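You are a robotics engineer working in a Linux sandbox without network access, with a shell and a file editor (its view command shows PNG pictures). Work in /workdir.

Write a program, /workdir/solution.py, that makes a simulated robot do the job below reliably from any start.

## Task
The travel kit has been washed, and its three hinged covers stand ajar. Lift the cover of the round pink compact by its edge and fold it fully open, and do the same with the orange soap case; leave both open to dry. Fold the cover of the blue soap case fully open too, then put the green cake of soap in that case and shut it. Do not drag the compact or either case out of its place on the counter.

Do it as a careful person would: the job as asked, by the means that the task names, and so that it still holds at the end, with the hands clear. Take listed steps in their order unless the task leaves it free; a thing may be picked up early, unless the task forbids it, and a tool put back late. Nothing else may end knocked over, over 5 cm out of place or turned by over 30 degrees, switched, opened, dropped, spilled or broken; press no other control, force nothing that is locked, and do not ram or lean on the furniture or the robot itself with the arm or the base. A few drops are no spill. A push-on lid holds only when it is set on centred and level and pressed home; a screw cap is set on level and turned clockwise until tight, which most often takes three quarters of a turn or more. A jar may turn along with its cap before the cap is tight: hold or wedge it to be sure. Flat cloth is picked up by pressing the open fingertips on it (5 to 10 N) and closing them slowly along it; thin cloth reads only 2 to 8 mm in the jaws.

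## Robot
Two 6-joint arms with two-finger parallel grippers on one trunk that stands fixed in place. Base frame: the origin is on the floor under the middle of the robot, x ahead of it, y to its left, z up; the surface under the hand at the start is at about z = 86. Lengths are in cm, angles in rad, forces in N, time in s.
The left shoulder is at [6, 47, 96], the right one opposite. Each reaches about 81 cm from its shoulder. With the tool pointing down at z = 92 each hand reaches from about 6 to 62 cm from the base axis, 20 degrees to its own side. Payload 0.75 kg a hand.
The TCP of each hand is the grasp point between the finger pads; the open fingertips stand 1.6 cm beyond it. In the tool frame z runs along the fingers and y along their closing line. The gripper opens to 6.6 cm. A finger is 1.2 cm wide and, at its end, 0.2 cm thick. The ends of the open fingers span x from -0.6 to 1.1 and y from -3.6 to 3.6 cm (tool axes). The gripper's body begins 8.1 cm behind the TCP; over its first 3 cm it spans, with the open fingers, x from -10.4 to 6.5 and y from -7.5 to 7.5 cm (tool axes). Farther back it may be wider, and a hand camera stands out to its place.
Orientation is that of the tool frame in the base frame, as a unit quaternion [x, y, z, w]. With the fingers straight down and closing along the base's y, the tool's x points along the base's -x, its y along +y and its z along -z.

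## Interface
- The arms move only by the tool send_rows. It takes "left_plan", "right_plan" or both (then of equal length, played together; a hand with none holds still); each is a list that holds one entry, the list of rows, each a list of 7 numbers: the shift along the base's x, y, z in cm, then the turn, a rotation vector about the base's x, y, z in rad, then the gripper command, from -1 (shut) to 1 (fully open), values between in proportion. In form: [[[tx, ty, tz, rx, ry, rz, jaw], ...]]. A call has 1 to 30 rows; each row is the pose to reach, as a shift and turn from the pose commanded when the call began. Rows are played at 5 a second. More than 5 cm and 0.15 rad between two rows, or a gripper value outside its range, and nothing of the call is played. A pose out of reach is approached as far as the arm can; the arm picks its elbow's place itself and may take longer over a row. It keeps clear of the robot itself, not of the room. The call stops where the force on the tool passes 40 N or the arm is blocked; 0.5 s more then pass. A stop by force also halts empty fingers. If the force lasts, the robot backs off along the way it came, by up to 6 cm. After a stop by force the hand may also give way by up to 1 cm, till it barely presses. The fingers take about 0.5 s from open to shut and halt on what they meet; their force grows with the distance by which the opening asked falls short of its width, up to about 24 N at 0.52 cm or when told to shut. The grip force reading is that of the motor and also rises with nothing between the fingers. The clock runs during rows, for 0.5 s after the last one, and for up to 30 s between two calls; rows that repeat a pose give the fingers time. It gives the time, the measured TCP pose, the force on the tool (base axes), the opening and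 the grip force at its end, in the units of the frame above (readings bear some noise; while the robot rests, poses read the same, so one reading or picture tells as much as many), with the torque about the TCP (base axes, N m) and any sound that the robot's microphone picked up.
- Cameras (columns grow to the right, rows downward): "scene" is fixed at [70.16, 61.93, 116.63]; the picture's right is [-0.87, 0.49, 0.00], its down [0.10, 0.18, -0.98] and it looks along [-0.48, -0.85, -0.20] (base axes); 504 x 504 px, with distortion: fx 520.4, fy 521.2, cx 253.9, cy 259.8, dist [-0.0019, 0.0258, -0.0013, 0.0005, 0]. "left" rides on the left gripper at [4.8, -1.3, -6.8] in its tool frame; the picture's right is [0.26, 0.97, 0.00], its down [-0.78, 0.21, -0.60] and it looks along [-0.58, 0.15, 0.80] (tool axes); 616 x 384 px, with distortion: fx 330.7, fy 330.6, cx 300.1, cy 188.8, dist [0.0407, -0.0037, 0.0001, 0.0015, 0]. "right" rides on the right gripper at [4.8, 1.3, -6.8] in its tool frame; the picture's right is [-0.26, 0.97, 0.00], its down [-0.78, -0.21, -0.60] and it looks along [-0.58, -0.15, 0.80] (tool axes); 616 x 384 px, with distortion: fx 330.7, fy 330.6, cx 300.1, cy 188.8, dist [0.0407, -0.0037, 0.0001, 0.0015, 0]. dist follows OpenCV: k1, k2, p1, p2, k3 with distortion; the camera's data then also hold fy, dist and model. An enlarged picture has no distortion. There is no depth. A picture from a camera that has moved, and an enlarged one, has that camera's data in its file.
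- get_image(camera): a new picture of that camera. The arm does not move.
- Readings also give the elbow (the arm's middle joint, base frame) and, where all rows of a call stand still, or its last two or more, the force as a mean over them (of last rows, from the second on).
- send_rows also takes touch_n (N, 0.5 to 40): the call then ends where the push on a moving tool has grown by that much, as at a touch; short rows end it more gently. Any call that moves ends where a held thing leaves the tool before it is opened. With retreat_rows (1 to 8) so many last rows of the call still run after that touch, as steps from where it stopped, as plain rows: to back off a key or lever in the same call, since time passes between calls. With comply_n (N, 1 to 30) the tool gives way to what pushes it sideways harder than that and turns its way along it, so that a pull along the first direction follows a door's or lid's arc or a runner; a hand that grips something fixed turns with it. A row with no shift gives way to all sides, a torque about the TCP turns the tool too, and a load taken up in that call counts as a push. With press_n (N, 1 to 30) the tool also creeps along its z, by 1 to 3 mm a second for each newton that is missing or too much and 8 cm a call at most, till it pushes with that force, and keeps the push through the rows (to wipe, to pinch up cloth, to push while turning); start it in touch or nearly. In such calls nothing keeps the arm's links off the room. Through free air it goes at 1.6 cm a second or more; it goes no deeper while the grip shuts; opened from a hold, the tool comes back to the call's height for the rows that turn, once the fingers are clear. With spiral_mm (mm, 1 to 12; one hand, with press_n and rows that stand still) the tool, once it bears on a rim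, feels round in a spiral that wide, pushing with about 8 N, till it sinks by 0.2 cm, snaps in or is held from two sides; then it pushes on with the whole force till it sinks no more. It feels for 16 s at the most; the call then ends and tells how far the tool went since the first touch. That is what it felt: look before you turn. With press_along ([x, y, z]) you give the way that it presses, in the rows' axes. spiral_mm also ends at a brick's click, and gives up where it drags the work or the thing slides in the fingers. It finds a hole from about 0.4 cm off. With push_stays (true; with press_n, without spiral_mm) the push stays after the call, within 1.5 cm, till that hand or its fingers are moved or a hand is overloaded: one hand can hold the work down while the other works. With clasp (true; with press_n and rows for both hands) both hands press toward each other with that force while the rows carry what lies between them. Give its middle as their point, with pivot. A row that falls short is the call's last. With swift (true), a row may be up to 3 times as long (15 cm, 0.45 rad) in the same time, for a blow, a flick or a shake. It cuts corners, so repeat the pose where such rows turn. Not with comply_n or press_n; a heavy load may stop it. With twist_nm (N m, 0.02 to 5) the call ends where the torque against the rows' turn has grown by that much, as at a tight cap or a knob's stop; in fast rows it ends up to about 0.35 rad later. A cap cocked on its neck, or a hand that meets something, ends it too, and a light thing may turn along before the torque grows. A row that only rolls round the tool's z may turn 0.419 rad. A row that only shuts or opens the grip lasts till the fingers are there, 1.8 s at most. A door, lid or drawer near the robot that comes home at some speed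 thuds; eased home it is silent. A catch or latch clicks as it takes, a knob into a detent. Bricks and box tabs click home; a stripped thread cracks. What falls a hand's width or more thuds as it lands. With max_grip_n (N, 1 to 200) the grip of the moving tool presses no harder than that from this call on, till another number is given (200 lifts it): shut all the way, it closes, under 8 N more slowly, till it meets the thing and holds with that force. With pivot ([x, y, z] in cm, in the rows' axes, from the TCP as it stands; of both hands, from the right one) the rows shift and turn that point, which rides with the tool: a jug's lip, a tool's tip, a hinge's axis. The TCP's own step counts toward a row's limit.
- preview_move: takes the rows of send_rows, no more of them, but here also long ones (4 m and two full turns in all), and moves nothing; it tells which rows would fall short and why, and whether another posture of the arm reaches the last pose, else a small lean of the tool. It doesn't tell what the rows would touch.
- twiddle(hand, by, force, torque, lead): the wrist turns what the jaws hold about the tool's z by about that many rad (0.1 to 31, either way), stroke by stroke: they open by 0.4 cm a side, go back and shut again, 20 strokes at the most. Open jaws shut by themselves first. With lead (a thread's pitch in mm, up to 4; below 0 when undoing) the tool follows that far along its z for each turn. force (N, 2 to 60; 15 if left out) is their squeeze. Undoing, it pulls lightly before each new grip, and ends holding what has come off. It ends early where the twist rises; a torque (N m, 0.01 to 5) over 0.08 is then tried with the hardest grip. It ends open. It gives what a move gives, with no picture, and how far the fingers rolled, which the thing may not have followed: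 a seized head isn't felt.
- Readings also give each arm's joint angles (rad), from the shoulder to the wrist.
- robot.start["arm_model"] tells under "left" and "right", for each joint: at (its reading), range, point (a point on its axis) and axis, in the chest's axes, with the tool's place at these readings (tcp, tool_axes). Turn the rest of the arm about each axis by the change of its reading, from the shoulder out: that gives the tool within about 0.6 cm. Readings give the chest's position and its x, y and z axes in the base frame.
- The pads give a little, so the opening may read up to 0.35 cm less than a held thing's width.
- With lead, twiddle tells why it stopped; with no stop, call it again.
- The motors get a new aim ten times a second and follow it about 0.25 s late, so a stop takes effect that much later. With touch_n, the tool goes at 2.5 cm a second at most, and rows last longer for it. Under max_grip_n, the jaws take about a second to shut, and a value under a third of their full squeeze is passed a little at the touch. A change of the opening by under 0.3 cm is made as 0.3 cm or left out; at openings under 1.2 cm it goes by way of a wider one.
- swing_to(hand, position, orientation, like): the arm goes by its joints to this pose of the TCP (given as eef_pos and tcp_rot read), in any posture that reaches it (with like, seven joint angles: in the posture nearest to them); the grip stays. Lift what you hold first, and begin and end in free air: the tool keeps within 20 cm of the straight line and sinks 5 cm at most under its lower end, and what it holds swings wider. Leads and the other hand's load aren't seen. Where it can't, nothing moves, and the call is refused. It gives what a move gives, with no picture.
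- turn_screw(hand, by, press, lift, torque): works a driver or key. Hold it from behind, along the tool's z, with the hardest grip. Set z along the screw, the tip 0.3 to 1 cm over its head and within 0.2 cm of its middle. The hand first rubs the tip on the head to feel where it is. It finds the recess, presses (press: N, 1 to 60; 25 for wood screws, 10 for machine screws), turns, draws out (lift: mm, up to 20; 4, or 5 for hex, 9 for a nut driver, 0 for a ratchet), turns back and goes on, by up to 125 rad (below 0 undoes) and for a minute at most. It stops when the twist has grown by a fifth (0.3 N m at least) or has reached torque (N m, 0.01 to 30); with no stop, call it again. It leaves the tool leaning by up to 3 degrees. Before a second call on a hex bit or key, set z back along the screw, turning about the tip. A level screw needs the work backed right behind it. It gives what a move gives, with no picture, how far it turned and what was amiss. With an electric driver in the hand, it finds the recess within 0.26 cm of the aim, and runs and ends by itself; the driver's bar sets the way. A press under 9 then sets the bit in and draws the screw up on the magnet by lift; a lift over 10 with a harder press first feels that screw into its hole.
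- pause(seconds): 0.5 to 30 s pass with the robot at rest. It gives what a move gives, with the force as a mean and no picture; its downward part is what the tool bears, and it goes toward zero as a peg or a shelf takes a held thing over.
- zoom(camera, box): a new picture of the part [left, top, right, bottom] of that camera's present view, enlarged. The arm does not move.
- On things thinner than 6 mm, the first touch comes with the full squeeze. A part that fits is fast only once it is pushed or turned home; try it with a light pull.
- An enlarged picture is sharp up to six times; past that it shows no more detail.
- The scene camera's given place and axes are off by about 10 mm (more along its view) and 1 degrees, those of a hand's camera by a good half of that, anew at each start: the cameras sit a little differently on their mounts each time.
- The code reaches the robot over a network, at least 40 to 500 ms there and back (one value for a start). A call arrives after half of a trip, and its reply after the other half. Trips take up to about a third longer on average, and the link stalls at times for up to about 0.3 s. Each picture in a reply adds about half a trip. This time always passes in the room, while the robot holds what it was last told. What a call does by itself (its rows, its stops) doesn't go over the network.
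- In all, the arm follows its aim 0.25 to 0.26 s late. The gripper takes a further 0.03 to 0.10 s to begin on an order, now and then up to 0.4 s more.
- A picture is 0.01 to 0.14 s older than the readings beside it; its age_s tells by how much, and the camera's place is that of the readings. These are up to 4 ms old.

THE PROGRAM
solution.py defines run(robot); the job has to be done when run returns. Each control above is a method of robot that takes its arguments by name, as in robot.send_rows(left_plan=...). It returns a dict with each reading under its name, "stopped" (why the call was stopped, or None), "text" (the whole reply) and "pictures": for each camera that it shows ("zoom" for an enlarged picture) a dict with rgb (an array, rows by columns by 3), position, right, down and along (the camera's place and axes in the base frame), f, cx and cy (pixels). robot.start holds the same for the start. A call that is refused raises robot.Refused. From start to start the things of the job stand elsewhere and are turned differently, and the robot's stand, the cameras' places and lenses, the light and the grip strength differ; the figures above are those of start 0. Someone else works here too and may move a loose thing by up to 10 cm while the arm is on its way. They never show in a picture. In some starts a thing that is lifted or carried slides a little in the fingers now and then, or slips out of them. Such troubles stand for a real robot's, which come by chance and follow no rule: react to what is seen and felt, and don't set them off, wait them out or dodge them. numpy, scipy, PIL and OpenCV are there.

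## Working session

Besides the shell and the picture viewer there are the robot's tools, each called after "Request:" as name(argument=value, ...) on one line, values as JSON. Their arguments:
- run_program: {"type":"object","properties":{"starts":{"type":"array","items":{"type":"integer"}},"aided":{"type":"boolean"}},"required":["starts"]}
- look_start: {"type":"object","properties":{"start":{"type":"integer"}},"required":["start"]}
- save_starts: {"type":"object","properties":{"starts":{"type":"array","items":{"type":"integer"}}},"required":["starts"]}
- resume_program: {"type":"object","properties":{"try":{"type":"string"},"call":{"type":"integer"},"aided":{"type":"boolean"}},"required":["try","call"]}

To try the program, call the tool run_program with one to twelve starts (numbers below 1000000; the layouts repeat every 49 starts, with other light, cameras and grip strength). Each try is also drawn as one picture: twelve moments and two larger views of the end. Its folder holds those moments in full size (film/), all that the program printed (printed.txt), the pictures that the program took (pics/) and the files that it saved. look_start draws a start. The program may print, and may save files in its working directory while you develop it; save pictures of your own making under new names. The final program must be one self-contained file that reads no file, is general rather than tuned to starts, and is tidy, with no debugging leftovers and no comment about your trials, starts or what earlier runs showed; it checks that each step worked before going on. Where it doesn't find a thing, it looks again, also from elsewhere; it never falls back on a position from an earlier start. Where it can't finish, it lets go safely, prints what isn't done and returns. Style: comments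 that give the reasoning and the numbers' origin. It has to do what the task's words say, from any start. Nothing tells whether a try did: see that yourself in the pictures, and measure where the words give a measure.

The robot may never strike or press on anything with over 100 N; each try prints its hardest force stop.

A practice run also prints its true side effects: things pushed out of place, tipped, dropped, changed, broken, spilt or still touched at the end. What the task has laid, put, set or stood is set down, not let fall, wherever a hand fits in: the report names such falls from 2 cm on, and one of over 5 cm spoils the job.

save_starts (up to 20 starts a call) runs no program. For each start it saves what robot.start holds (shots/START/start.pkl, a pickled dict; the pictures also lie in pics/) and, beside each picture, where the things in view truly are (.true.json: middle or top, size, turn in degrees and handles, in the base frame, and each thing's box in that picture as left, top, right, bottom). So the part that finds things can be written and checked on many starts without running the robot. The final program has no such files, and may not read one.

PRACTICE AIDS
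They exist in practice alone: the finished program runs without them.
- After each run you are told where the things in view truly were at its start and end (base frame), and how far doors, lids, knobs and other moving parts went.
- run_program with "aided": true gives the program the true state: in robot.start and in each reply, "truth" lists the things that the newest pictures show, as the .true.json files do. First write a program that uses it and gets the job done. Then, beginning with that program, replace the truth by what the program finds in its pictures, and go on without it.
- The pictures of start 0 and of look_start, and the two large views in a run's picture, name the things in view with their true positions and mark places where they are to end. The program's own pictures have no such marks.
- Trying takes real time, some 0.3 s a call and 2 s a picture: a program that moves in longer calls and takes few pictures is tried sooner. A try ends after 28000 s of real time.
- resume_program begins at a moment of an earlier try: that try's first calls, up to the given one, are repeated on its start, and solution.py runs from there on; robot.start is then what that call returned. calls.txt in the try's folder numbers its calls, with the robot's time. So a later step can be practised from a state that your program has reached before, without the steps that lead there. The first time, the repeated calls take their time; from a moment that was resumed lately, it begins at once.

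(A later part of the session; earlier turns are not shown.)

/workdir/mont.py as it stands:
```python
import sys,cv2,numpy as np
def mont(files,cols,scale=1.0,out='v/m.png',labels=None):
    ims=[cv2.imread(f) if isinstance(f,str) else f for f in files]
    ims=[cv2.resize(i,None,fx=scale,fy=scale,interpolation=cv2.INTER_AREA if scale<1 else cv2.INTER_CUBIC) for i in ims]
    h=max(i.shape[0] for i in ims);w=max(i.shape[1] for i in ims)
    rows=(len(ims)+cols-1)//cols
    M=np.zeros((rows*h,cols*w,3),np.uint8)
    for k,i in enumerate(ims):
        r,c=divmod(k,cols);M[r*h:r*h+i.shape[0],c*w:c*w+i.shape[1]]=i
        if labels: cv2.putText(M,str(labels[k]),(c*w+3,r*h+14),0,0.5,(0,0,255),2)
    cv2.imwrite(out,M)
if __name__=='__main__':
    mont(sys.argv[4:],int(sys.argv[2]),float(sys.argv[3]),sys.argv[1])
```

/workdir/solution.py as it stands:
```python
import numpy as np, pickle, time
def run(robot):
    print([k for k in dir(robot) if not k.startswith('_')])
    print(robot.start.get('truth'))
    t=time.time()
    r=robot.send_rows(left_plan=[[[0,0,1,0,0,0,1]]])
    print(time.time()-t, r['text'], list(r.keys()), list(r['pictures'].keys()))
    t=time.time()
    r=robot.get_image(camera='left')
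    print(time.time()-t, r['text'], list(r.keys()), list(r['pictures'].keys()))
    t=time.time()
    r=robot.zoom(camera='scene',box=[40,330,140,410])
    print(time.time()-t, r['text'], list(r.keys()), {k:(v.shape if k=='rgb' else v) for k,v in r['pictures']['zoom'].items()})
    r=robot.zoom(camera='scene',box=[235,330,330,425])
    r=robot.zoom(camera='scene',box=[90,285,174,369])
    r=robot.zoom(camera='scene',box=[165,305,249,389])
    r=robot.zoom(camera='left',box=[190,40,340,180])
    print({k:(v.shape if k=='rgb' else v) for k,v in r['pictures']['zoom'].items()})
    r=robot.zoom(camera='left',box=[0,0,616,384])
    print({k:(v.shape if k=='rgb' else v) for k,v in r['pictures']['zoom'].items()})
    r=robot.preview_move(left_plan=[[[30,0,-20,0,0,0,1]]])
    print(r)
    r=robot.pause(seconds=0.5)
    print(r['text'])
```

View /workdir/v/m.png

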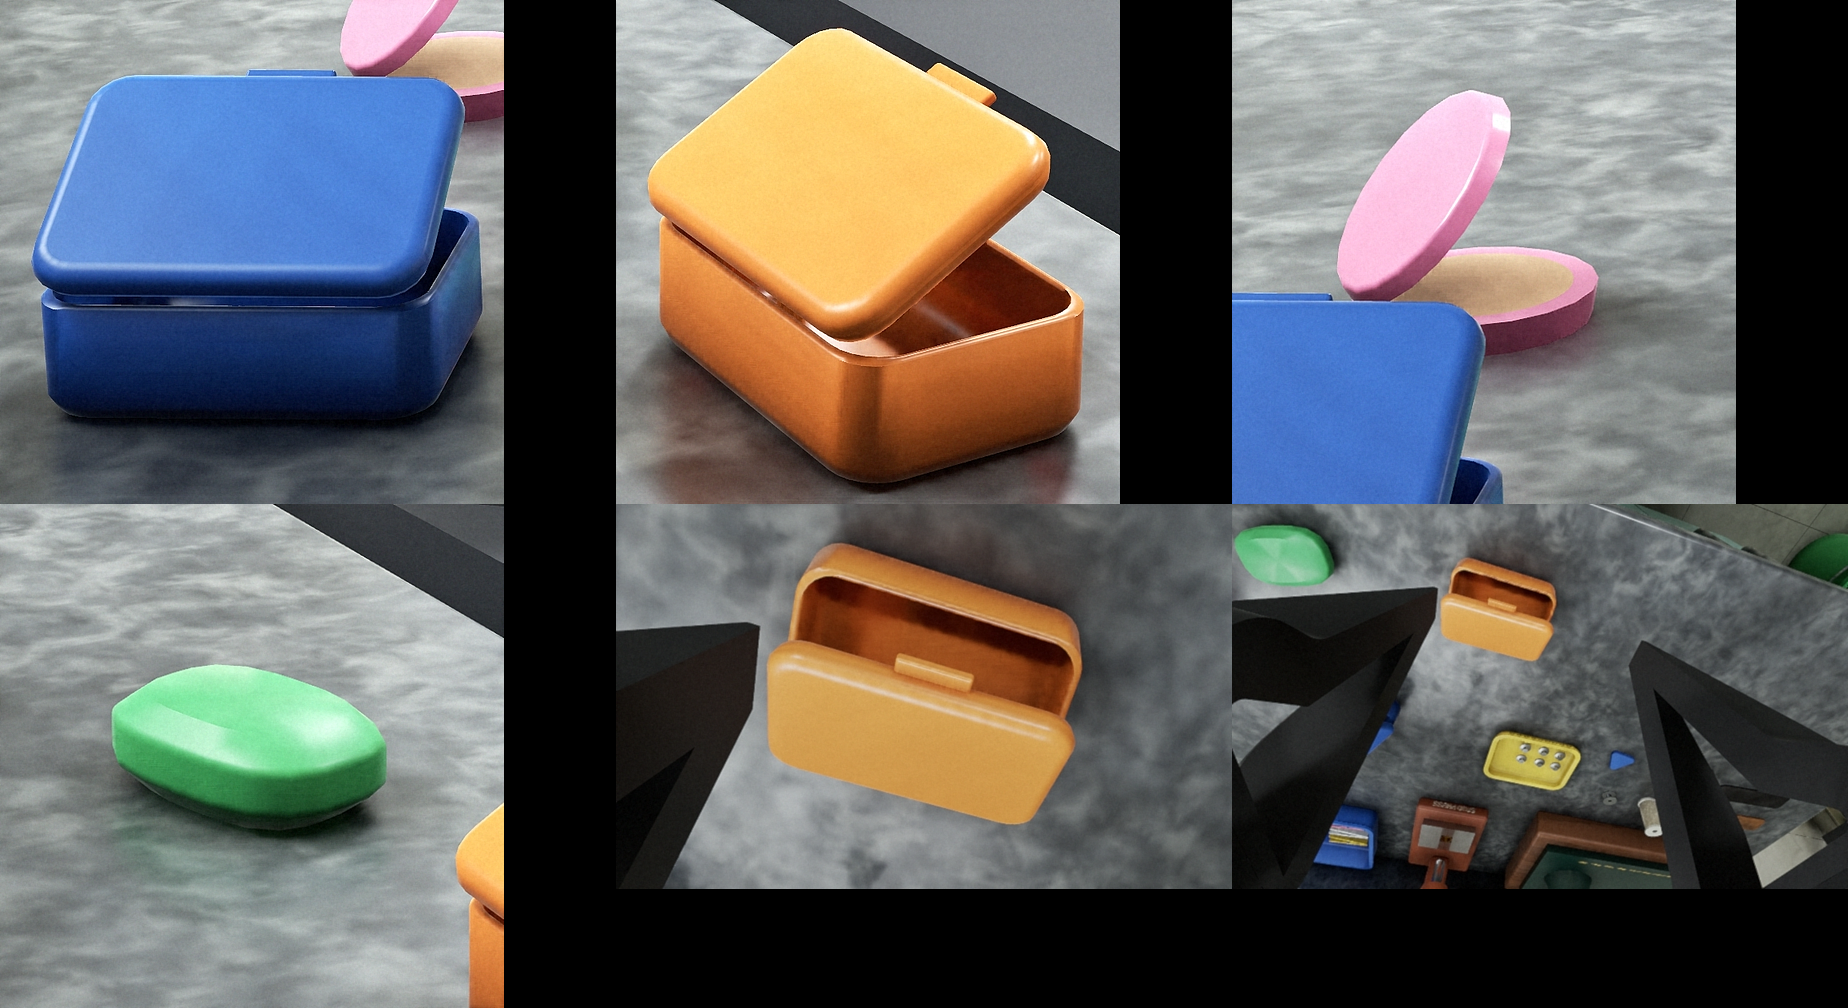

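```bash
cd /workdir; cat > lib0.py <<'E'
import numpy as np, pickle, time, json
from scipy.spatial.transform import Rotation as Rot
DOWN=np.diag([-1.,1,-1])
def rv(v): return Rot.from_rotvec(v).as_matrix()
def logm(R): return Rot.from_matrix(R).as_rotvec()
def Rz(a): return rv([0,0,a])
def Ry(a): return rv([0,a,0])
def Rx(a): return rv([a,0,0])
D=np.pi/180
class Arm:
    def __init__(s,robot,side):
        s.robot=robot;s.side=side;s.jaw=1.0;s.read(robot.start)
        s.cp=s.p.copy();s.cR=s.R.copy()
    def read(s,r):
        s.r=r
        s.p=np.array(r[s.side+'_eef_pos']);s.R=Rot.from_quat(r[s.side+'_tcp_rot']).as_matrix()
        s.q=np.array(r[s.side+'_joint angles']);s.gap=r[s.side+'_finger_gap'];s.F=np.array(r[s.side+'_wrist_force'])
    def path(s,poses,step=3.,astep=0.12,jaw=None,hold=0,**kw):
        if jaw is not None: s.jaw=jaw
        P=[];p0,R0=s.cp,s.cR
        for p,R in poses:
            p=np.array(p,float);w=logm(R@R0.T)
            n=int(max(1,np.ceil(np.linalg.norm(p-p0)/step),np.ceil(np.linalg.norm(w)/astep)))
            for i in range(1,n+1): P.append((p0+(p-p0)*i/n,rv(w*i/n)@R0))
            p0,R0=p,R
        P+=[P[-1]]*hold
        for i in range(0,len(P),20):
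            ch=P[i:i+20]
            rows=[[*map(float,p-s.cp),*map(float,logm(R@s.cR.T)),float(s.jaw)] for p,R in ch]
            r=s.robot.send_rows(**{s.side+'_plan':[rows]},**kw)
            s.read(r); s.cp,s.cR=ch[-1]
            if r['stopped']:
                print('STOP',r['stopped']); s.cp,s.cR=s.p.copy(),s.R.copy();break
        return r
    def go(s,p,R=None,**kw): return s.path([(p,s.cR if R is None else R)],**kw)
    def swing(s,p,R):
        r=s.robot.swing_to(hand=s.side,position=list(map(float,p)),orientation=list(map(float,Rot.from_matrix(R).as_quat())))
        s.read(r);s.cp,s.cR=np.array(p,float),R;return r
def near(truth,name,xy):
    c=[t for t in truth if t['name']==name]
    return min(c,key=lambda t:np.hypot(t['centre'][0]-xy[0],t['centre'][1]-xy[1])) if c else None
E
cat > exp.py <<'E'
def run(robot):
    L=Arm(robot,'left')
    T=robot.start['truth']
    def rep(tag):
        r=L.r;T=r['truth']
        l=near(T,'soap case lid',(36,8));c=near(T,'soap case',(36,8))
        print(tag,'cmd',L.cp.round(2),'p',L.p,'rerr',(logm(L.R@L.cR.T)/D).round(1),'F',L.F,'lid',l['now'],'case',c['centre'],c['yaw'],c['tilt'])
    L.swing([30,8,103],DOWN);rep('swing');print(L.r['text']);print(L.r['pictures'].keys())
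    robot.get_image(camera='left')
    L.go([31.5,8,97],jaw=-1);rep('above');print(L.r['pictures'].keys())
    robot.get_image(camera='left')
    L.go([31.5,8,93.5],step=1);rep('down')
    robot.get_image(camera='left')
    robot.zoom(camera='scene',box=[200,290,350,440])
    piv=np.array([39.7,8,89.3])
    for i,a in enumerate(range(30,141,6)):
        e=piv+7.3*np.array([-np.cos(a*D),0,np.sin(a*D)])
        L.go(e+[-0.6,0,1.6-1.2],step=0.5);rep(a)
        if i%3==0: robot.zoom(camera='scene',box=[200,290,350,440])
    L.go(L.cp+[-3,0,8]);rep('up')
    robot.zoom(camera='scene',box=[200,290,350,440])
E
cat lib0.py exp.py > solution.py
```

```text
(no output)
```

Request:
run_program(starts=[0], aided=true)

```text
start 0: the program ran to its end; ended at 30 s after 35 calls; force stops 0; side effects: none; picture: runs/005_start0/film.png
truly, at the start (base frame, cm): compact lid middle [47.8, -25.0, 90.0], turned to 50.0 degrees (shut 0.0, open 125.0); soap case lid middle [57.1, -5.5, 91.5], turned to 29.8 degrees (shut 0.0, open 130.0); soap case lid middle [37.0, 8.0, 91.5], turned to 29.8 degrees (shut 0.0, open 130.0); cake of soap middle [37.7, -12.3, 87.3], turned 107.0 degrees; soap case middle [56.8, -6.1, 87.6], turned -30.0 degrees; soap case middle [36.3, 8.0, 87.6], turned -90.0 degrees; powder compact middle [46.3, -25.0, 86.5], turned -90.0 degrees; press stud middle [56.6, 16.5, 86.7], turned -96.0 degrees; press stud middle [56.5, 19.2, 86.7], turned -100.0 degrees; press stud middle [56.8, 21.8, 86.7], turned -88.0 degrees; press stud middle [59.1, 16.6, 86.7], turned -91.0 degrees; stud tray middle [58.9, 18.0, 86.7], turned -90.0 degrees; press stud middle [59.1, 19.4, 86.7], turned -100.0 degrees; press stud middle [59.2, 21.9,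 86.7], turned -99.0 degrees; tailor chalk middle [54.9, 30.9, 86.3], turned 20.0 degrees; measuring jug middle [56.2, -50.0, 93.2], turned -60.0 degrees
truly, at the end (base frame, cm): compact lid middle [47.8, -25.0, 90.0], turned to 50.0 degrees (shut 0.0, open 125.0); soap case lid middle [57.1, -5.5, 91.5], turned to 29.8 degrees (shut 0.0, open 130.0); soap case lid middle [38.4, 8.0, 91.5], turned to 29.7 degrees (shut 0.0, open 130.0); cake of soap middle [37.7, -12.3, 87.3], turned 107.0 degrees; soap case middle [56.8, -6.1, 87.6], turned -30.0 degrees; soap case middle [37.7, 8.0, 87.6], turned -88.0 degrees; press stud middle [56.6, 16.5, 86.7], turned -96.0 degrees; press stud middle [56.5, 19.2, 86.7], turned -100.0 degrees; press stud middle [59.1, 16.6, 86.7], turned -91.0 degrees; stud tray middle [58.9, 18.0, 86.7], turned -90.0 degrees; press stud middle [56.8, 21.8, 86.7], turned -88.0 degrees; press stud middle [59.1, 19.4, 86.7], turned -100.0 degrees; press stud middle [59.2, 21.9, 86.7], turned -99.0 degrees; powder compact middle [46.3, -25.0, 86.5], turned -90.0 degrees; press lever middle [72.7, 9.0, 114.3], turned to -0.0 degrees (shut 0.0, open 38.0); thimble middle [53.9, 45.0, 87.1], turned 0.0 degrees
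truly, parts that move: compact lid turns from 0 (shut) to 125 (open) degrees: 50 at the start, 50 to 50 on the way, 50 at the end; soap case lid turns from 0 (shut) to 130 (open) degrees: 29.8 at the start, 29.8 to 29.8 on the way, 29.8 at the end; soap case lid turns from 0 (shut) to 130 (open) degrees: 29.8 at the start, 29.8 to 29.8 on the way, 29.8 at the end; soap case lid turns from 0 (shut) to 130 (open) degrees: 29.8 at the start, 29.8 to 29.8 on the way, 29.8 at the end; press lever turns from 0 (shut) to 38 (open) degrees: -0 at the start, -0 to -0 on the way, -0 at the end; soap case lid turns from 0 (shut) to 130 (open) degrees: 29.7 at the start, 29.7 to 29.7 on the way, 29.7 at the end; soap case lid turns from 0 (shut) to 130 (open) degrees: 29.7 at the start, 29.7 to 29.7 on the way, 29.7 at the end; soap case lid turns from 0 (shut) to 130 (open) degrees: 29.7 at the start, 29.7 to 29.7 on the way, 29.7 at the end
2.87  8.25 93.33] rerr [ 0.5  0.3 -0.2] F [-11.   14.5  -3. ] lid 29.8 case [36.3, 8.0, 87.6] -90.0 0
42 cmd [33.68  8.   94.58] p [33.49  8.26 93.87] rerr [ 0.5  0.3 -0.2] F [-10.2  13.   -3.1] lid 29.8 case [36.8, 8.0, 87.6] -89.0 0
48 cmd [34.22  8.   95.12] p [34.12  8.24 94.41] rerr [ 0.5  0.5 -0.2] F [-11.1  14.1  -3.9] lid 29.7 case [37.2, 8.0, 87.6] -89.0 0
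54 cmd [34.81  8.   95.61] p [34.62  8.14 94.92] rerr [ 0.5  0.5 -0.2] F [-12.2  15.1  -4.4] lid 29.7 case [37.6, 8.0, 87.6] -88.0 0
60 cmd [35.45  8.   96.02] p [35.21  8.21 95.3 ] rerr [ 0.5  0.5 -0.2] F [-10.5  14.   -4.4] lid 29.7 case [37.7, 8.0, 87.6] -88.0 0
66 cmd [36.13  8.   96.37] p [35.94  8.11 95.74] rerr [ 0.5  0.5 -0.2] F [-13.1  15.7  -4.8] lid 29.7 case [37.7, 8.0, 87.6] -88.0 0
72 cmd [36.84  8.   96.64] p [36.66  8.09 96.03] rerr [ 0.5  0.5 -0.1] F [-12.3  14.5  -5.4] lid 29.7 case [37.7, 8.0, 87.6] -88.0 0
78 cmd [37.58  8.   96.84] p [37.41  8.12 96.28] rerr [ 0.5  0.5 -0.2] F [-12.7  14.6  -5.1] lid 29.7 case [37.7, 8.0, 87.6] -88.0 0
84 cmd [38.34  8.   96.96] p [38.04  8.05 96.23] rerr [ 0.5  0.6 -0.1] F [-13.8  15.5  -5.4] lid 29.7 case [37.7, 8.0, 87.6] -88.0 0
90 cmd [39.1  8.  97. ] p [38.76  8.09 96.32] rerr [ 0.5  0.5 -0.1] F [-14.8  16.5  -5.4] lid 29.7 case [37.7, 8.0, 87.6] -88.0 0
96 cmd [39.86  8.   96.96] p [39.63  8.15 96.16] rerr [ 0.5  0.6 -0.2] F [-15.   16.   -5.8] lid 29.7 case [37.7, 8.0, 87.6] -88.0 0
102 cmd [40.62  8.   96.84] p [40.31  8.1  96.04] rerr [ 0.5  0.6 -0.1] F [-15.7  16.1  -5.5] lid 29.7 case [37.7, 8.0, 87.6] -88.0 0
108 cmd [41.36  8.   96.64] p [41.14  8.04 95.84] rerr [ 0.5  0.6 -0.2] F [-15.8  16.9  -4.8] lid 29.7 case [37.7, 8.0, 87.6] -88.0 0
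114 cmd [42.07  8.   96.37] p [41.83  8.07 95.61] rerr [ 0.5  0.6 -0.2] F [-17.6  17.4  -5.3] lid 29.7 case [37.7, 8.0, 87.6] -88.0 0
120 cmd [42.75  8.   96.02] p [42.5   8.02 95.29] rerr [ 0.5  0.6 -0.1] F [-17.3  16.6  -5.1] lid 29.7 case [37.7, 8.0, 87.6] -88.0 0
126 cmd [43.39  8.   95.61] p [43.09  8.08 94.82] rerr [ 0.5  0.6 -0.1] F [-16.8  16.8  -5.2] lid 29.7 case [37.7, 8.0, 87.6] -88.0 0
132 cmd [43.98  8.   95.12] p [43.72  7.97 94.34] rerr [ 0.5  0.6 -0.2] F [-18.1  17.7  -5.5] lid 29.7 case [37.7, 8.0, 87.6] -88.0 0
138 cmd [44.52  8.   94.58] p [44.25  8.1  93.83] rerr [ 0.6  0.7 -0.1] F [-18.   16.9  -3.7] lid 29.7 case [37.7, 8.0, 87.6] -88.0 0
up cmd [ 41.52   8.   102.58] p [41.74  8.11 99.73] rerr [ 2.2  2.3 -0.1] F [ 1.3  0.8 -6.9] lid 29.7 case [37.7, 8.0, 87.6] -88.0 0
```

```bash
cd /workdir; head -32 runs/005_start0/printed.txt; cat runs/005_start0/calls.txt | tail -8; python3 mont.py v/m.png 4 0.8 runs/005_start0/pics/0*_zoom.png runs/005_start0/pics/00[1-9]_left.png
```

```text
swing cmd [ 30.   8. 103.] p [ 29.84   7.91 102.9 ] rerr [ 0.5  0.2 -0.2] F [-0.6 -2.6  4.7] lid 29.8 case [36.3, 8.0, 87.6] -90.0 0
time_s: 1.1
left_eef_pos: [29.84, 7.91, 102.9]
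left_tcp_rot: [0.002, 1.0, 0.004, -0.002]
left_wrist_force: [-0.6, -2.6, 4.7]
left_moment: [0.3, 0.09, 0.05]
left_finger_gap: 6.61
left_gripper_force: 0.1
left_joint angles: [1.023, 0.353, 0.0, 1.194, 0.002, 1.604, 1.019]
left_elbow: [14.29, 33.42, 122.09]
right_eef_pos: [29.25, -20.01, 114.14]
right_tcp_rot: [-0.001, 1.0, -0.003, -0.003]
right_wrist_force: [-3.8, -2.0, -4.4]
right_moment: [0.06, -0.13, -0.03]
right_finger_gap: 6.61
right_gripper_force: 0.0
right_joint angles: [0.857, 0.035, 0.0, 1.255, 0.003, 1.861, 0.857]
right_elbow: [10.6, -41.69, 125.81]
chest position: [-0.0, 0.01, 96.0]
chest axes: [[1.0, 0.0, 0.0], [0.0, 1.0, 0.0], [0.0, 0.0, 1.0]]
dict_keys([])
above cmd [31.5  8.  97. ] p [31.22  7.95 96.63] rerr [ 0.2  0.2 -0.2] F [ 1.6 -2.6  5.2] lid 29.8 case [36.3, 8.0, 87.6] -90.0 0
dict_keys([])
down cmd [31.5  8.  93.5] p [31.34  7.97 93.3 ] rerr [ 0.2  0.2 -0.2] F [ 0.3 -2.7  5.3] lid 29.8 case [36.3, 8.0, 87.6] -90.0 0
30 cmd [32.78  8.   93.35] p [32.5   8.29 92.74] rerr [ 0.5  0.3 -0.2] F [-8.8 14.  -2.5] lid 29.8 case [36.3, 8.0, 87.6] -90.0 0
36 cmd [33.19  8.   93.99] p [32.87  8.25 93.33] rerr [ 0.5  0.3 -0.2] F [-11.   14.5  -3. ] lid 29.8 case [36.3, 8.0, 87.6] -90.0 0
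42 cmd [33.68  8.   94.58] p [33.49  8.26 93.87] rerr [ 0.5  0.3 -0.2] F [-10.2  13.   -3.1] lid 29.8 case [36.8, 8.0, 87.6] -89.0 0
48 cmd [34.22  8.   95.12] p [34.12  8.24 94.41] rerr [ 0.5  0.5 -0.2] F [-11.1  14.1  -3.9] lid 29.7 case [37.2, 8.0, 87.6] -89.0 0
54 cmd [34.81  8.   95.61] p [34.62  8.14 94.92] rerr [ 0.5  0.5 -0.2] F [-12.2  15.1  -4.4] lid 29.7 case [37.6, 8.0, 87.6] -88.0 0
60 cmd [35.45  8.   96.02] p [35.21  8.21 95.3 ] rerr [ 0.5  0.5 -0.2] F [-10.5  14.   -4.4] lid 29.7 case [37.7, 8.0, 87.6] -88.0 0
66 cmd [36.13  8.   96.37] p [35.94  8.11 95.74] rerr [ 0.5  0.5 -0.2] F [-13.1  15.7  -4.8] lid 29.7 case [37.7, 8.0, 87.6] -88.0 0
72 cmd [36.84  8.   96.64] p [36.66  8.09 96.03] rerr [ 0.5  0.5 -0.1] F [-12.3  14.5  -5.4] lid 29.7 case [37.7, 8.0, 87.6] -88.0 0
28 24.4 s send_rows
29 24.6 s zoom
30 25.8 s send_rows
31 26.9 s send_rows
32 28.0 s send_rows
33 28.2 s zoom
34 29.6 s send_rows
35 29.8 s zoom
```

View /workdir/v/m.png

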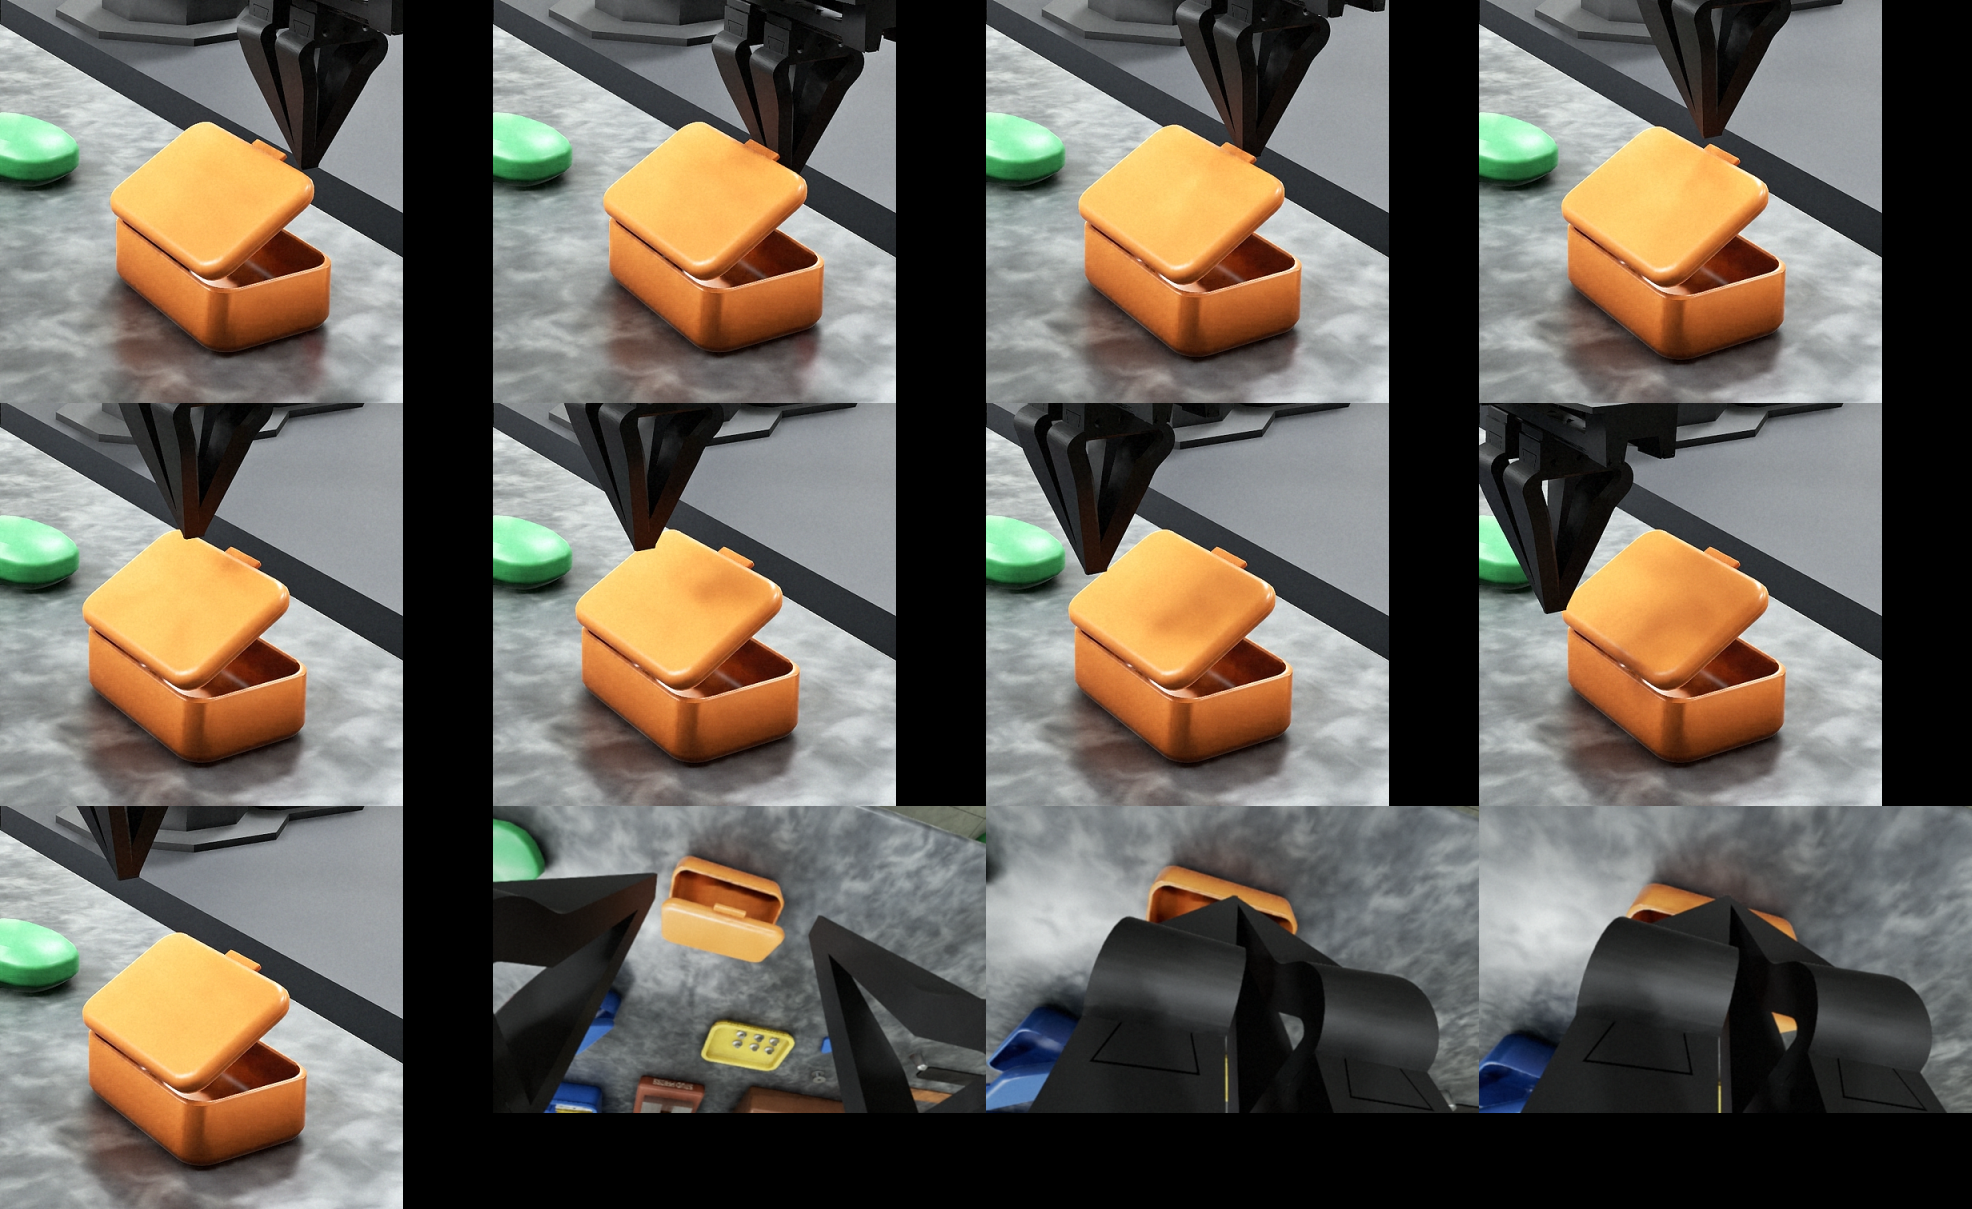

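```bash
cd /workdir; cat > exp.py <<'E'
def settle(A,p,R,n=2):
    for i in range(n):
        A.go(A.cp+(p-A.p)*0.9,rv(logm(R@A.R.T)*0.9)@A.cR,hold=1)
def run(robot):
    for side,name,lname,xy,piv,rr,a0,box in (('left','soap case','soap case lid',(36,8),[39.7,8,89.3],6.3,30,[200,290,350,440]),('right','powder compact','compact lid',(46,-25),[49.8,-25,87.1],6.0,50,[60,250,190,380])):
        L=Arm(robot,side)
        def rep(tag):
            r=L.r;T=r['truth']
            l=near(T,lname,xy);c=near(T,name,xy)
            print(tag,'cmd',L.cp.round(2),'p',L.p,'rerr',(logm(L.R@L.cR.T)/D).round(1),'lid',l and l['now'],'case',c and (c['centre'],c['yaw'],c['tilt']))
        piv=np.array(piv)
        def pose(a,r=rr):
            tilt=np.clip(60-(a-a0)*0.7,0,60)*D
            R=Ry(-tilt)@DOWN
            tip=piv+r*np.array([-np.cos(a*D),0,np.sin(a*D)])
            return tip-1.6*R[:,2],R
        a1=a0-16
        p,R=pose(a1,10)
        L.swing(p+[0,0,8],R);rep('swing')
        robot.get_image(camera=side)
        L.go(p,R,jaw=-1,step=1.5,hold=2);rep('front')
        robot.zoom(camera='scene',box=box)
        p,R=pose(a1)
        L.go(p,R,step=0.7,hold=2);rep('in')
        robot.zoom(camera='scene',box=box)
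        for i,a in enumerate(range(a1,131,6)):
            L.go(*pose(a),step=0.5);rep(a)
            if i%3==0: robot.zoom(camera='scene',box=box)
        L.go(L.cp+[-3,0,8]);rep('up')
        for i in range(3):
            L.go(L.cp);rep('wait')
        robot.zoom(camera='scene',box=box)
        L.swing([30,25 if side=='left' else -30,110],DOWN)
E
cat lib0.py exp.py > solution.py
```

```text
(no output)
```

Request:
run_program(starts=[0], aided=true)

```text
start 0: the program ran to its end; ended at 73 s after 74 calls; force stops 0; side effects: soap case tipped; compact tipped; compact was pushed out of place; soap case was pushed out of place; picture: runs/006_start0/film.png
truly, at the start (base frame, cm): compact lid middle [47.8, -25.0, 90.0], turned to 50.0 degrees (shut 0.0, open 125.0); soap case lid middle [57.1, -5.5, 91.5], turned to 29.8 degrees (shut 0.0, open 130.0); soap case lid middle [37.0, 8.0, 91.5], turned to 29.8 degrees (shut 0.0, open 130.0); cake of soap middle [37.7, -12.3, 87.3], turned 107.0 degrees; soap case middle [56.8, -6.1, 87.6], turned -30.0 degrees; soap case middle [36.3, 8.0, 87.6], turned -90.0 degrees; powder compact middle [46.3, -25.0, 86.5], turned -90.0 degrees; press stud middle [56.6, 16.5, 86.7], turned -96.0 degrees; press stud middle [56.5, 19.2, 86.7], turned -100.0 degrees; press stud middle [56.8, 21.8, 86.7], turned -88.0 degrees; press stud middle [59.1, 16.6, 86.7], turned -91.0 degrees; stud tray middle [58.9, 18.0, 86.7], turned -90.0 degrees; press stud middle [59.1, 19.4, 86.7], turned -100.0 degrees; press stud middle [59.2, 21.9, 86.7], turned -99.0 degrees; tailor chalk middle [54.9, 30.9, 86.3], turned 20.0 degrees; measuring jug middle [56.2, -50.0, 93.2], turned -60.0 degrees
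truly, at the end (base frame, cm): compact lid middle [53.0, -25.3, 89.5], turned to 17.2 degrees (shut 0.0, open 125.0); soap case lid middle [57.1, -5.5, 91.5], turned to 29.8 degrees (shut 0.0, open 130.0); soap case lid middle [45.6, 8.0, 89.4], turned to 27.5 degrees (shut 0.0, open 130.0); cake of soap middle [37.7, -12.3, 87.3], turned 107.0 degrees; soap case middle [56.8, -6.1, 87.6], turned -30.0 degrees; soap case middle [41.8, 8.0, 89.6], turned -90.0 degrees; powder compact middle [51.1, -25.4, 89.3], turned -88.0 degrees; tailor chalk middle [54.9, 30.9, 86.3], turned 20.0 degrees; press stud middle [56.8, 21.8, 86.7], turned -88.0 degrees; press stud middle [56.5, 19.2, 86.7], turned -100.0 degrees; measuring jug middle [56.2, -50.0, 93.2], turned -60.0 degrees; press stud middle [56.6, 16.5, 86.7], turned -96.0 degrees; thread spool middle [55.9, 39.0, 88.6], turned 0.0 degrees; press stud middle [59.2, 21.9, 86.7], turned -99.0 degrees; press stud middle [59.1, 19.4, 86.7], turned -100.0 degrees; stud tray middle [58.9, 18.0, 86.7], turned -90.0 degrees
truly, parts that move: compact lid turns from 0 (shut) to 125 (open) degrees: 50 at the start, 13.3 to 55.1 on the way, 17.2 at the end; soap case lid turns from 0 (shut) to 130 (open) degrees: 29.8 at the start, 29.8 to 29.8 on the way, 29.8 at the end; soap case lid turns from 0 (shut) to 130 (open) degrees: 29.8 at the start, 29.8 to 29.9 on the way, 29.9 at the end; soap case lid turns from 0 (shut) to 130 (open) degrees: 29.9 at the start, 29.9 to 29.9 on the way, 29.9 at the end; soap case lid turns from 0 (shut) to 130 (open) degrees: 29.9 at the start, 29.9 to 29.9 on the way, 29.9 at the end; soap case lid turns from 0 (shut) to 130 (open) degrees: 29.9 at the start, 29.9 to 29.9 on the way, 29.9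 at the end; soap case lid turns from 0 (shut) to 130 (open) degrees: 30 at the start, 30 to 30 on the way, 30 at the end; soap case lid turns from 0 (shut) to 130 (open) degrees: 30.1 at the start, 30.1 to 30.1 on the way, 30.1 at the end
 86.5], -90.0, 0)
40 cmd [ 43.82 -25.    91.76] p [ 43.39 -25.27  90.82] rerr [-0.7  0.9  0.3] lid 50.0 case ([46.3, -25.0, 86.5], -90.0, 0)
46 cmd [ 44.25 -25.    92.22] p [ 43.77 -25.27  91.  ] rerr [-1.   1.1  0.2] lid 50.0 case ([46.3, -25.0, 86.5], -90.0, 0)
52 cmd [ 44.74 -25.    92.66] p [ 44.25 -25.22  91.14] rerr [-1.4  1.4 -0.1] lid 50.0 case ([46.3, -25.0, 86.5], -90.0, 0)
58 cmd [ 45.32 -25.    93.12] p [ 44.69 -25.27  91.05] rerr [-1.9  1.9 -0.1] lid 50.0 case ([46.3, -25.0, 86.5], -90.0, 0)
64 cmd [ 45.94 -25.    93.52] p [ 45.45 -25.29  91.43] rerr [-2.   2.3 -0.1] lid 50.3 case ([46.9, -25.1, 86.6], -86.0, 2)
70 cmd [ 46.6  -25.    93.85] p [ 45.97 -25.28  91.77] rerr [-1.8  1.8  0.2] lid 51.4 case ([47.5, -25.1, 86.6], -86.0, 2)
76 cmd [ 47.28 -25.    94.11] p [ 46.77 -25.08  92.81] rerr [-1.   1.2  0.2] lid 53.3 case ([47.9, -25.1, 86.8], -87.0, 6)
82 cmd [ 47.99 -25.    94.31] p [ 47.52 -25.11  93.62] rerr [-0.5  0.6  0.1] lid 55.1 case ([48.0, -25.1, 87.1], -87.0, 10)
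88 cmd [ 48.71 -25.    94.43] p [ 48.23 -25.01  93.78] rerr [-0.4  0.5  0.1] lid 55.1 case ([48.1, -25.1, 87.3], -87.0, 15)
94 cmd [ 49.44 -25.    94.48] p [ 48.92 -25.07  94.02] rerr [-0.1  0.7  0.2] lid 55.1 case ([48.3, -25.1, 87.6], -87.0, 19)
100 cmd [ 50.17 -25.    94.46] p [ 49.89 -25.01  94.13] rerr [-0.3  0.3  0.2] lid 55.0 case ([48.5, -25.1, 87.9], -87.0, 26)
106 cmd [ 50.89 -25.    94.36] p [ 50.53 -24.99  94.11] rerr [0.1 0.2 0. ] lid 47.3 case ([48.9, -25.0, 88.4], -88.0, 38)
112 cmd [ 51.59 -25.    94.2 ] p [ 51.23 -25.04  93.62] rerr [-0.6  0.5 -0.1] lid 18.7 case ([50.6, -25.0, 89.3], -88.0, 69)
118 cmd [ 52.27 -25.    93.96] p [ 51.94 -25.07  93.47] rerr [-0.3  0.1  0.2] lid 13.3 case ([51.2, -25.1, 89.4], -88.0, 80)
124 cmd [ 52.93 -25.    93.66] p [ 52.72 -25.13  93.4 ] rerr [-0.2  0.3  0.2] lid 13.5 case ([51.5, -25.1, 89.4], -89.0, 86)
130 cmd [ 53.55 -25.    93.29] p [ 53.24 -25.05  92.58] rerr [-0.3  0.7  0.1] lid 17.0 case ([51.7, -25.2, 89.5], -89.0, 88)
up cmd [ 50.55 -25.   101.29] p [ 50.14 -25.23  98.62] rerr [-1.5  2.9  0.1] lid 17.2 case ([51.1, -25.4, 89.3], -88.0, 79)
wait cmd [ 50.55 -25.   101.29] p [ 50.1  -25.21  98.68] rerr [-1.5  2.9  0.1] lid 17.2 case ([51.1, -25.4, 89.3], -88.0, 79)
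wait cmd [ 50.55 -25.   101.29] p [ 50.11 -25.21  98.79] rerr [-1.4  2.9  0.1] lid 17.2 case ([51.1, -25.4, 89.3], -88.0, 79)
wait cmd [ 50.55 -25.   101.29] p [ 50.12 -25.21  98.84] rerr [-1.4  2.9  0.1] lid 17.2 case ([51.1, -25.4, 89.3], -88.0, 79)
```

```bash
cd /workdir; cat runs/006_start0/printed.txt | head -40;  python3 mont.py v/m.png 7 0.5 runs/006_start0/pics/0*_zoom.png
```

```text
swing cmd [ 28.61   8.   100.52] p [28.66  7.98 98.92] rerr [2.2 0.7 0.5] lid 29.8 case ([36.3, 8.0, 87.6], -90.0, 0)
front cmd [28.61  8.   92.52] p [28.51  7.94 92.28] rerr [0.4 0.3 0.2] lid 29.8 case ([36.3, 8.0, 87.6], -90.0, 0)
in cmd [32.2   8.   91.62] p [31.97  8.24 91.02] rerr [0.9 0.5 0.4] lid 29.8 case ([36.3, 8.0, 87.6], -90.0, 0)
14 cmd [32.2   8.   91.62] p [31.99  8.23 91.03] rerr [0.8 0.5 0.5] lid 29.8 case ([36.3, 8.0, 87.6], -90.0, 0)
20 cmd [32.39  8.   92.25] p [32.19  8.38 91.05] rerr [1.7 0.5 0.3] lid 29.8 case ([36.3, 8.0, 87.6], -90.0, 0)
26 cmd [32.65  8.   92.86] p [32.44  8.41 91.11] rerr [2.3 0.8 0.1] lid 29.8 case ([36.3, 8.0, 87.6], -90.0, 0)
32 cmd [32.99  8.   93.47] p [32.87  8.53 91.34] rerr [2.6 0.8 0.3] lid 29.8 case ([36.3, 8.0, 87.6], -90.0, 0)
38 cmd [33.43  8.   94.11] p [33.32  8.45 91.94] rerr [ 2.6  0.5 -0.1] lid 29.8 case ([36.3, 8.0, 87.6], -90.0, 0)
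44 cmd [33.94  8.   94.7 ] p [33.74  8.41 92.52] rerr [ 2.5  0.8 -0.1] lid 29.9 case ([36.3, 8.0, 87.6], -90.0, 0)
50 cmd [34.5   8.   95.24] p [34.24  8.34 93.09] rerr [ 2.6  1.1 -0.2] lid 29.9 case ([36.6, 8.0, 87.9], -90.0, 4)
56 cmd [35.11  8.   95.72] p [34.84  8.2  93.67] rerr [2.5 1.2 0.1] lid 29.9 case ([36.9, 7.9, 88.1], -90.0, 9)
62 cmd [35.77  8.   96.13] p [35.51  8.18 94.02] rerr [ 2.3  1.1 -0.4] lid 29.9 case ([37.5, 8.0, 88.2], -90.0, 10)
68 cmd [36.46  8.   96.48] p [36.16  8.12 94.76] rerr [ 1.6  1.1 -0.5] lid 30.0 case ([37.8, 8.0, 88.4], -90.0, 15)
74 cmd [37.18  8.   96.75] p [36.78  8.15 95.87] rerr [ 1.   0.2 -0.2] lid 30.1 case ([38.0, 8.0, 88.7], -90.0, 21)
80 cmd [37.93  8.   96.95] p [37.65  8.12 96.22] rerr [0.7 0.2 0. ] lid 30.2 case ([38.3, 8.0, 88.9], -90.0, 26)
86 cmd [38.69  8.   97.08] p [38.38  8.12 96.34] rerr [ 0.6  0.4 -0.1] lid 30.2 case ([38.5, 8.0, 89.1], -90.0, 30)
92 cmd [39.46  8.   97.13] p [39.15  8.09 96.4 ] rerr [ 0.8  0.3 -0.1] lid 30.2 case ([38.8, 8.0, 89.3], -90.0, 35)
98 cmd [40.23  8.   97.1 ] p [40.    8.09 96.39] rerr [0.7 0.5 0.1] lid 30.2 case ([39.1, 8.0, 89.4], -90.0, 40)
104 cmd [41.  8. 97.] p [40.7   8.05 96.3 ] rerr [ 0.8  0.4 -0.3] lid 30.2 case ([39.3, 8.0, 89.5], -90.0, 44)
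110 cmd [41.74  8.   96.82] p [41.48  8.03 96.14] rerr [0.6 0.4 0.1] lid 30.2 case ([39.6, 8.0, 89.6], -90.0, 49)
116 cmd [42.46  8.   96.56] p [42.25  8.   95.83] rerr [0.7 0.3 0.1] lid 27.5 case ([42.0, 8.0, 89.7], -90.0, 86)
122 cmd [43.04  8.   96.24] p [42.85  8.06 95.57] rerr [0.8 0.5 0.1] lid 27.5 case ([41.8, 8.0, 89.6], -90.0, 83)
128 cmd [43.58  8.   95.86] p [43.38  8.01 95.18] rerr [0.8 0.5 0.1] lid 27.5 case ([41.8, 8.0, 89.6], -90.0, 83)
up cmd [ 40.58   8.   103.86] p [ 40.85   8.   100.95] rerr [2.4 1.9 0.1] lid 27.5 case ([41.8, 8.0, 89.6], -90.0, 83)
wait cmd [ 40.58   8.   103.86] p [ 40.81   8.04 101.06] rerr [2.4 1.9 0.1] lid 27.5 case ([41.8, 8.0, 89.6], -90.0, 83)
wait cmd [ 40.58   8.   103.86] p [ 40.8    8.03 101.11] rerr [2.3 1.8 0.1] lid 27.5 case ([41.8, 8.0, 89.6], -90.0, 83)
wait cmd [ 40.58   8.   103.86] p [ 40.8    8.01 101.16] rerr [2.3 1.8 0.1] lid 27.5 case ([41.8, 8.0, 89.6], -90.0, 83)
swing cmd [ 40.12 -25.   101.49] p [ 40.26 -25.02 100.35] rerr [-1.2  1.4 -0.4] lid 50.0 case ([46.3, -25.0, 86.5], -90.0, 0)
front cmd [ 40.12 -25.    93.49] p [ 40.26 -25.06  93.52] rerr [ 0.  -0.   0.2] lid 50.0 case ([46.3, -25.0, 86.5], -90.0, 0)
in cmd [ 43.44 -25.    91.26] p [ 43.07 -25.32  90.67] rerr [-0.7  0.6  0.3] lid 50.0 case ([46.3, -25.0, 86.5], -90.0, 0)
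34 cmd [ 43.44 -25.    91.26] p [ 43.11 -25.3   90.7 ] rerr [-0.5  0.7  0.2] lid 50.0 case ([46.3, -25.0, 86.5], -90.0, 0)
40 cmd [ 43.82 -25.    91.76] p [ 43.39 -25.27  90.82] rerr [-0.7  0.9  0.3] lid 50.0 case ([46.3, -25.0, 86.5], -90.0, 0)
46 cmd [ 44.25 -25.    92.22] p [ 43.77 -25.27  91.  ] rerr [-1.   1.1  0.2] lid 50.0 case ([46.3, -25.0, 86.5], -90.0, 0)
52 cmd [ 44.74 -25.    92.66] p [ 44.25 -25.22  91.14] rerr [-1.4  1.4 -0.1] lid 50.0 case ([46.3, -25.0, 86.5], -90.0, 0)
58 cmd [ 45.32 -25.    93.12] p [ 44.69 -25.27  91.05] rerr [-1.9  1.9 -0.1] lid 50.0 case ([46.3, -25.0, 86.5], -90.0, 0)
64 cmd [ 45.94 -25.    93.52] p [ 45.45 -25.29  91.43] rerr [-2.   2.3 -0.1] lid 50.3 case ([46.9, -25.1, 86.6], -86.0, 2)
70 cmd [ 46.6  -25.    93.85] p [ 45.97 -25.28  91.77] rerr [-1.8  1.8  0.2] lid 51.4 case ([47.5, -25.1, 86.6], -86.0, 2)
76 cmd [ 47.28 -25.    94.11] p [ 46.77 -25.08  92.81] rerr [-1.   1.2  0.2] lid 53.3 case ([47.9, -25.1, 86.8], -87.0, 6)
82 cmd [ 47.99 -25.    94.31] p [ 47.52 -25.11  93.62] rerr [-0.5  0.6  0.1] lid 55.1 case ([48.0, -25.1, 87.1], -87.0, 10)
88 cmd [ 48.71 -25.    94.43] p [ 48.23 -25.01  93.78] rerr [-0.4  0.5  0.1] lid 55.1 case ([48.1, -25.1, 87.3], -87.0, 15)
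```

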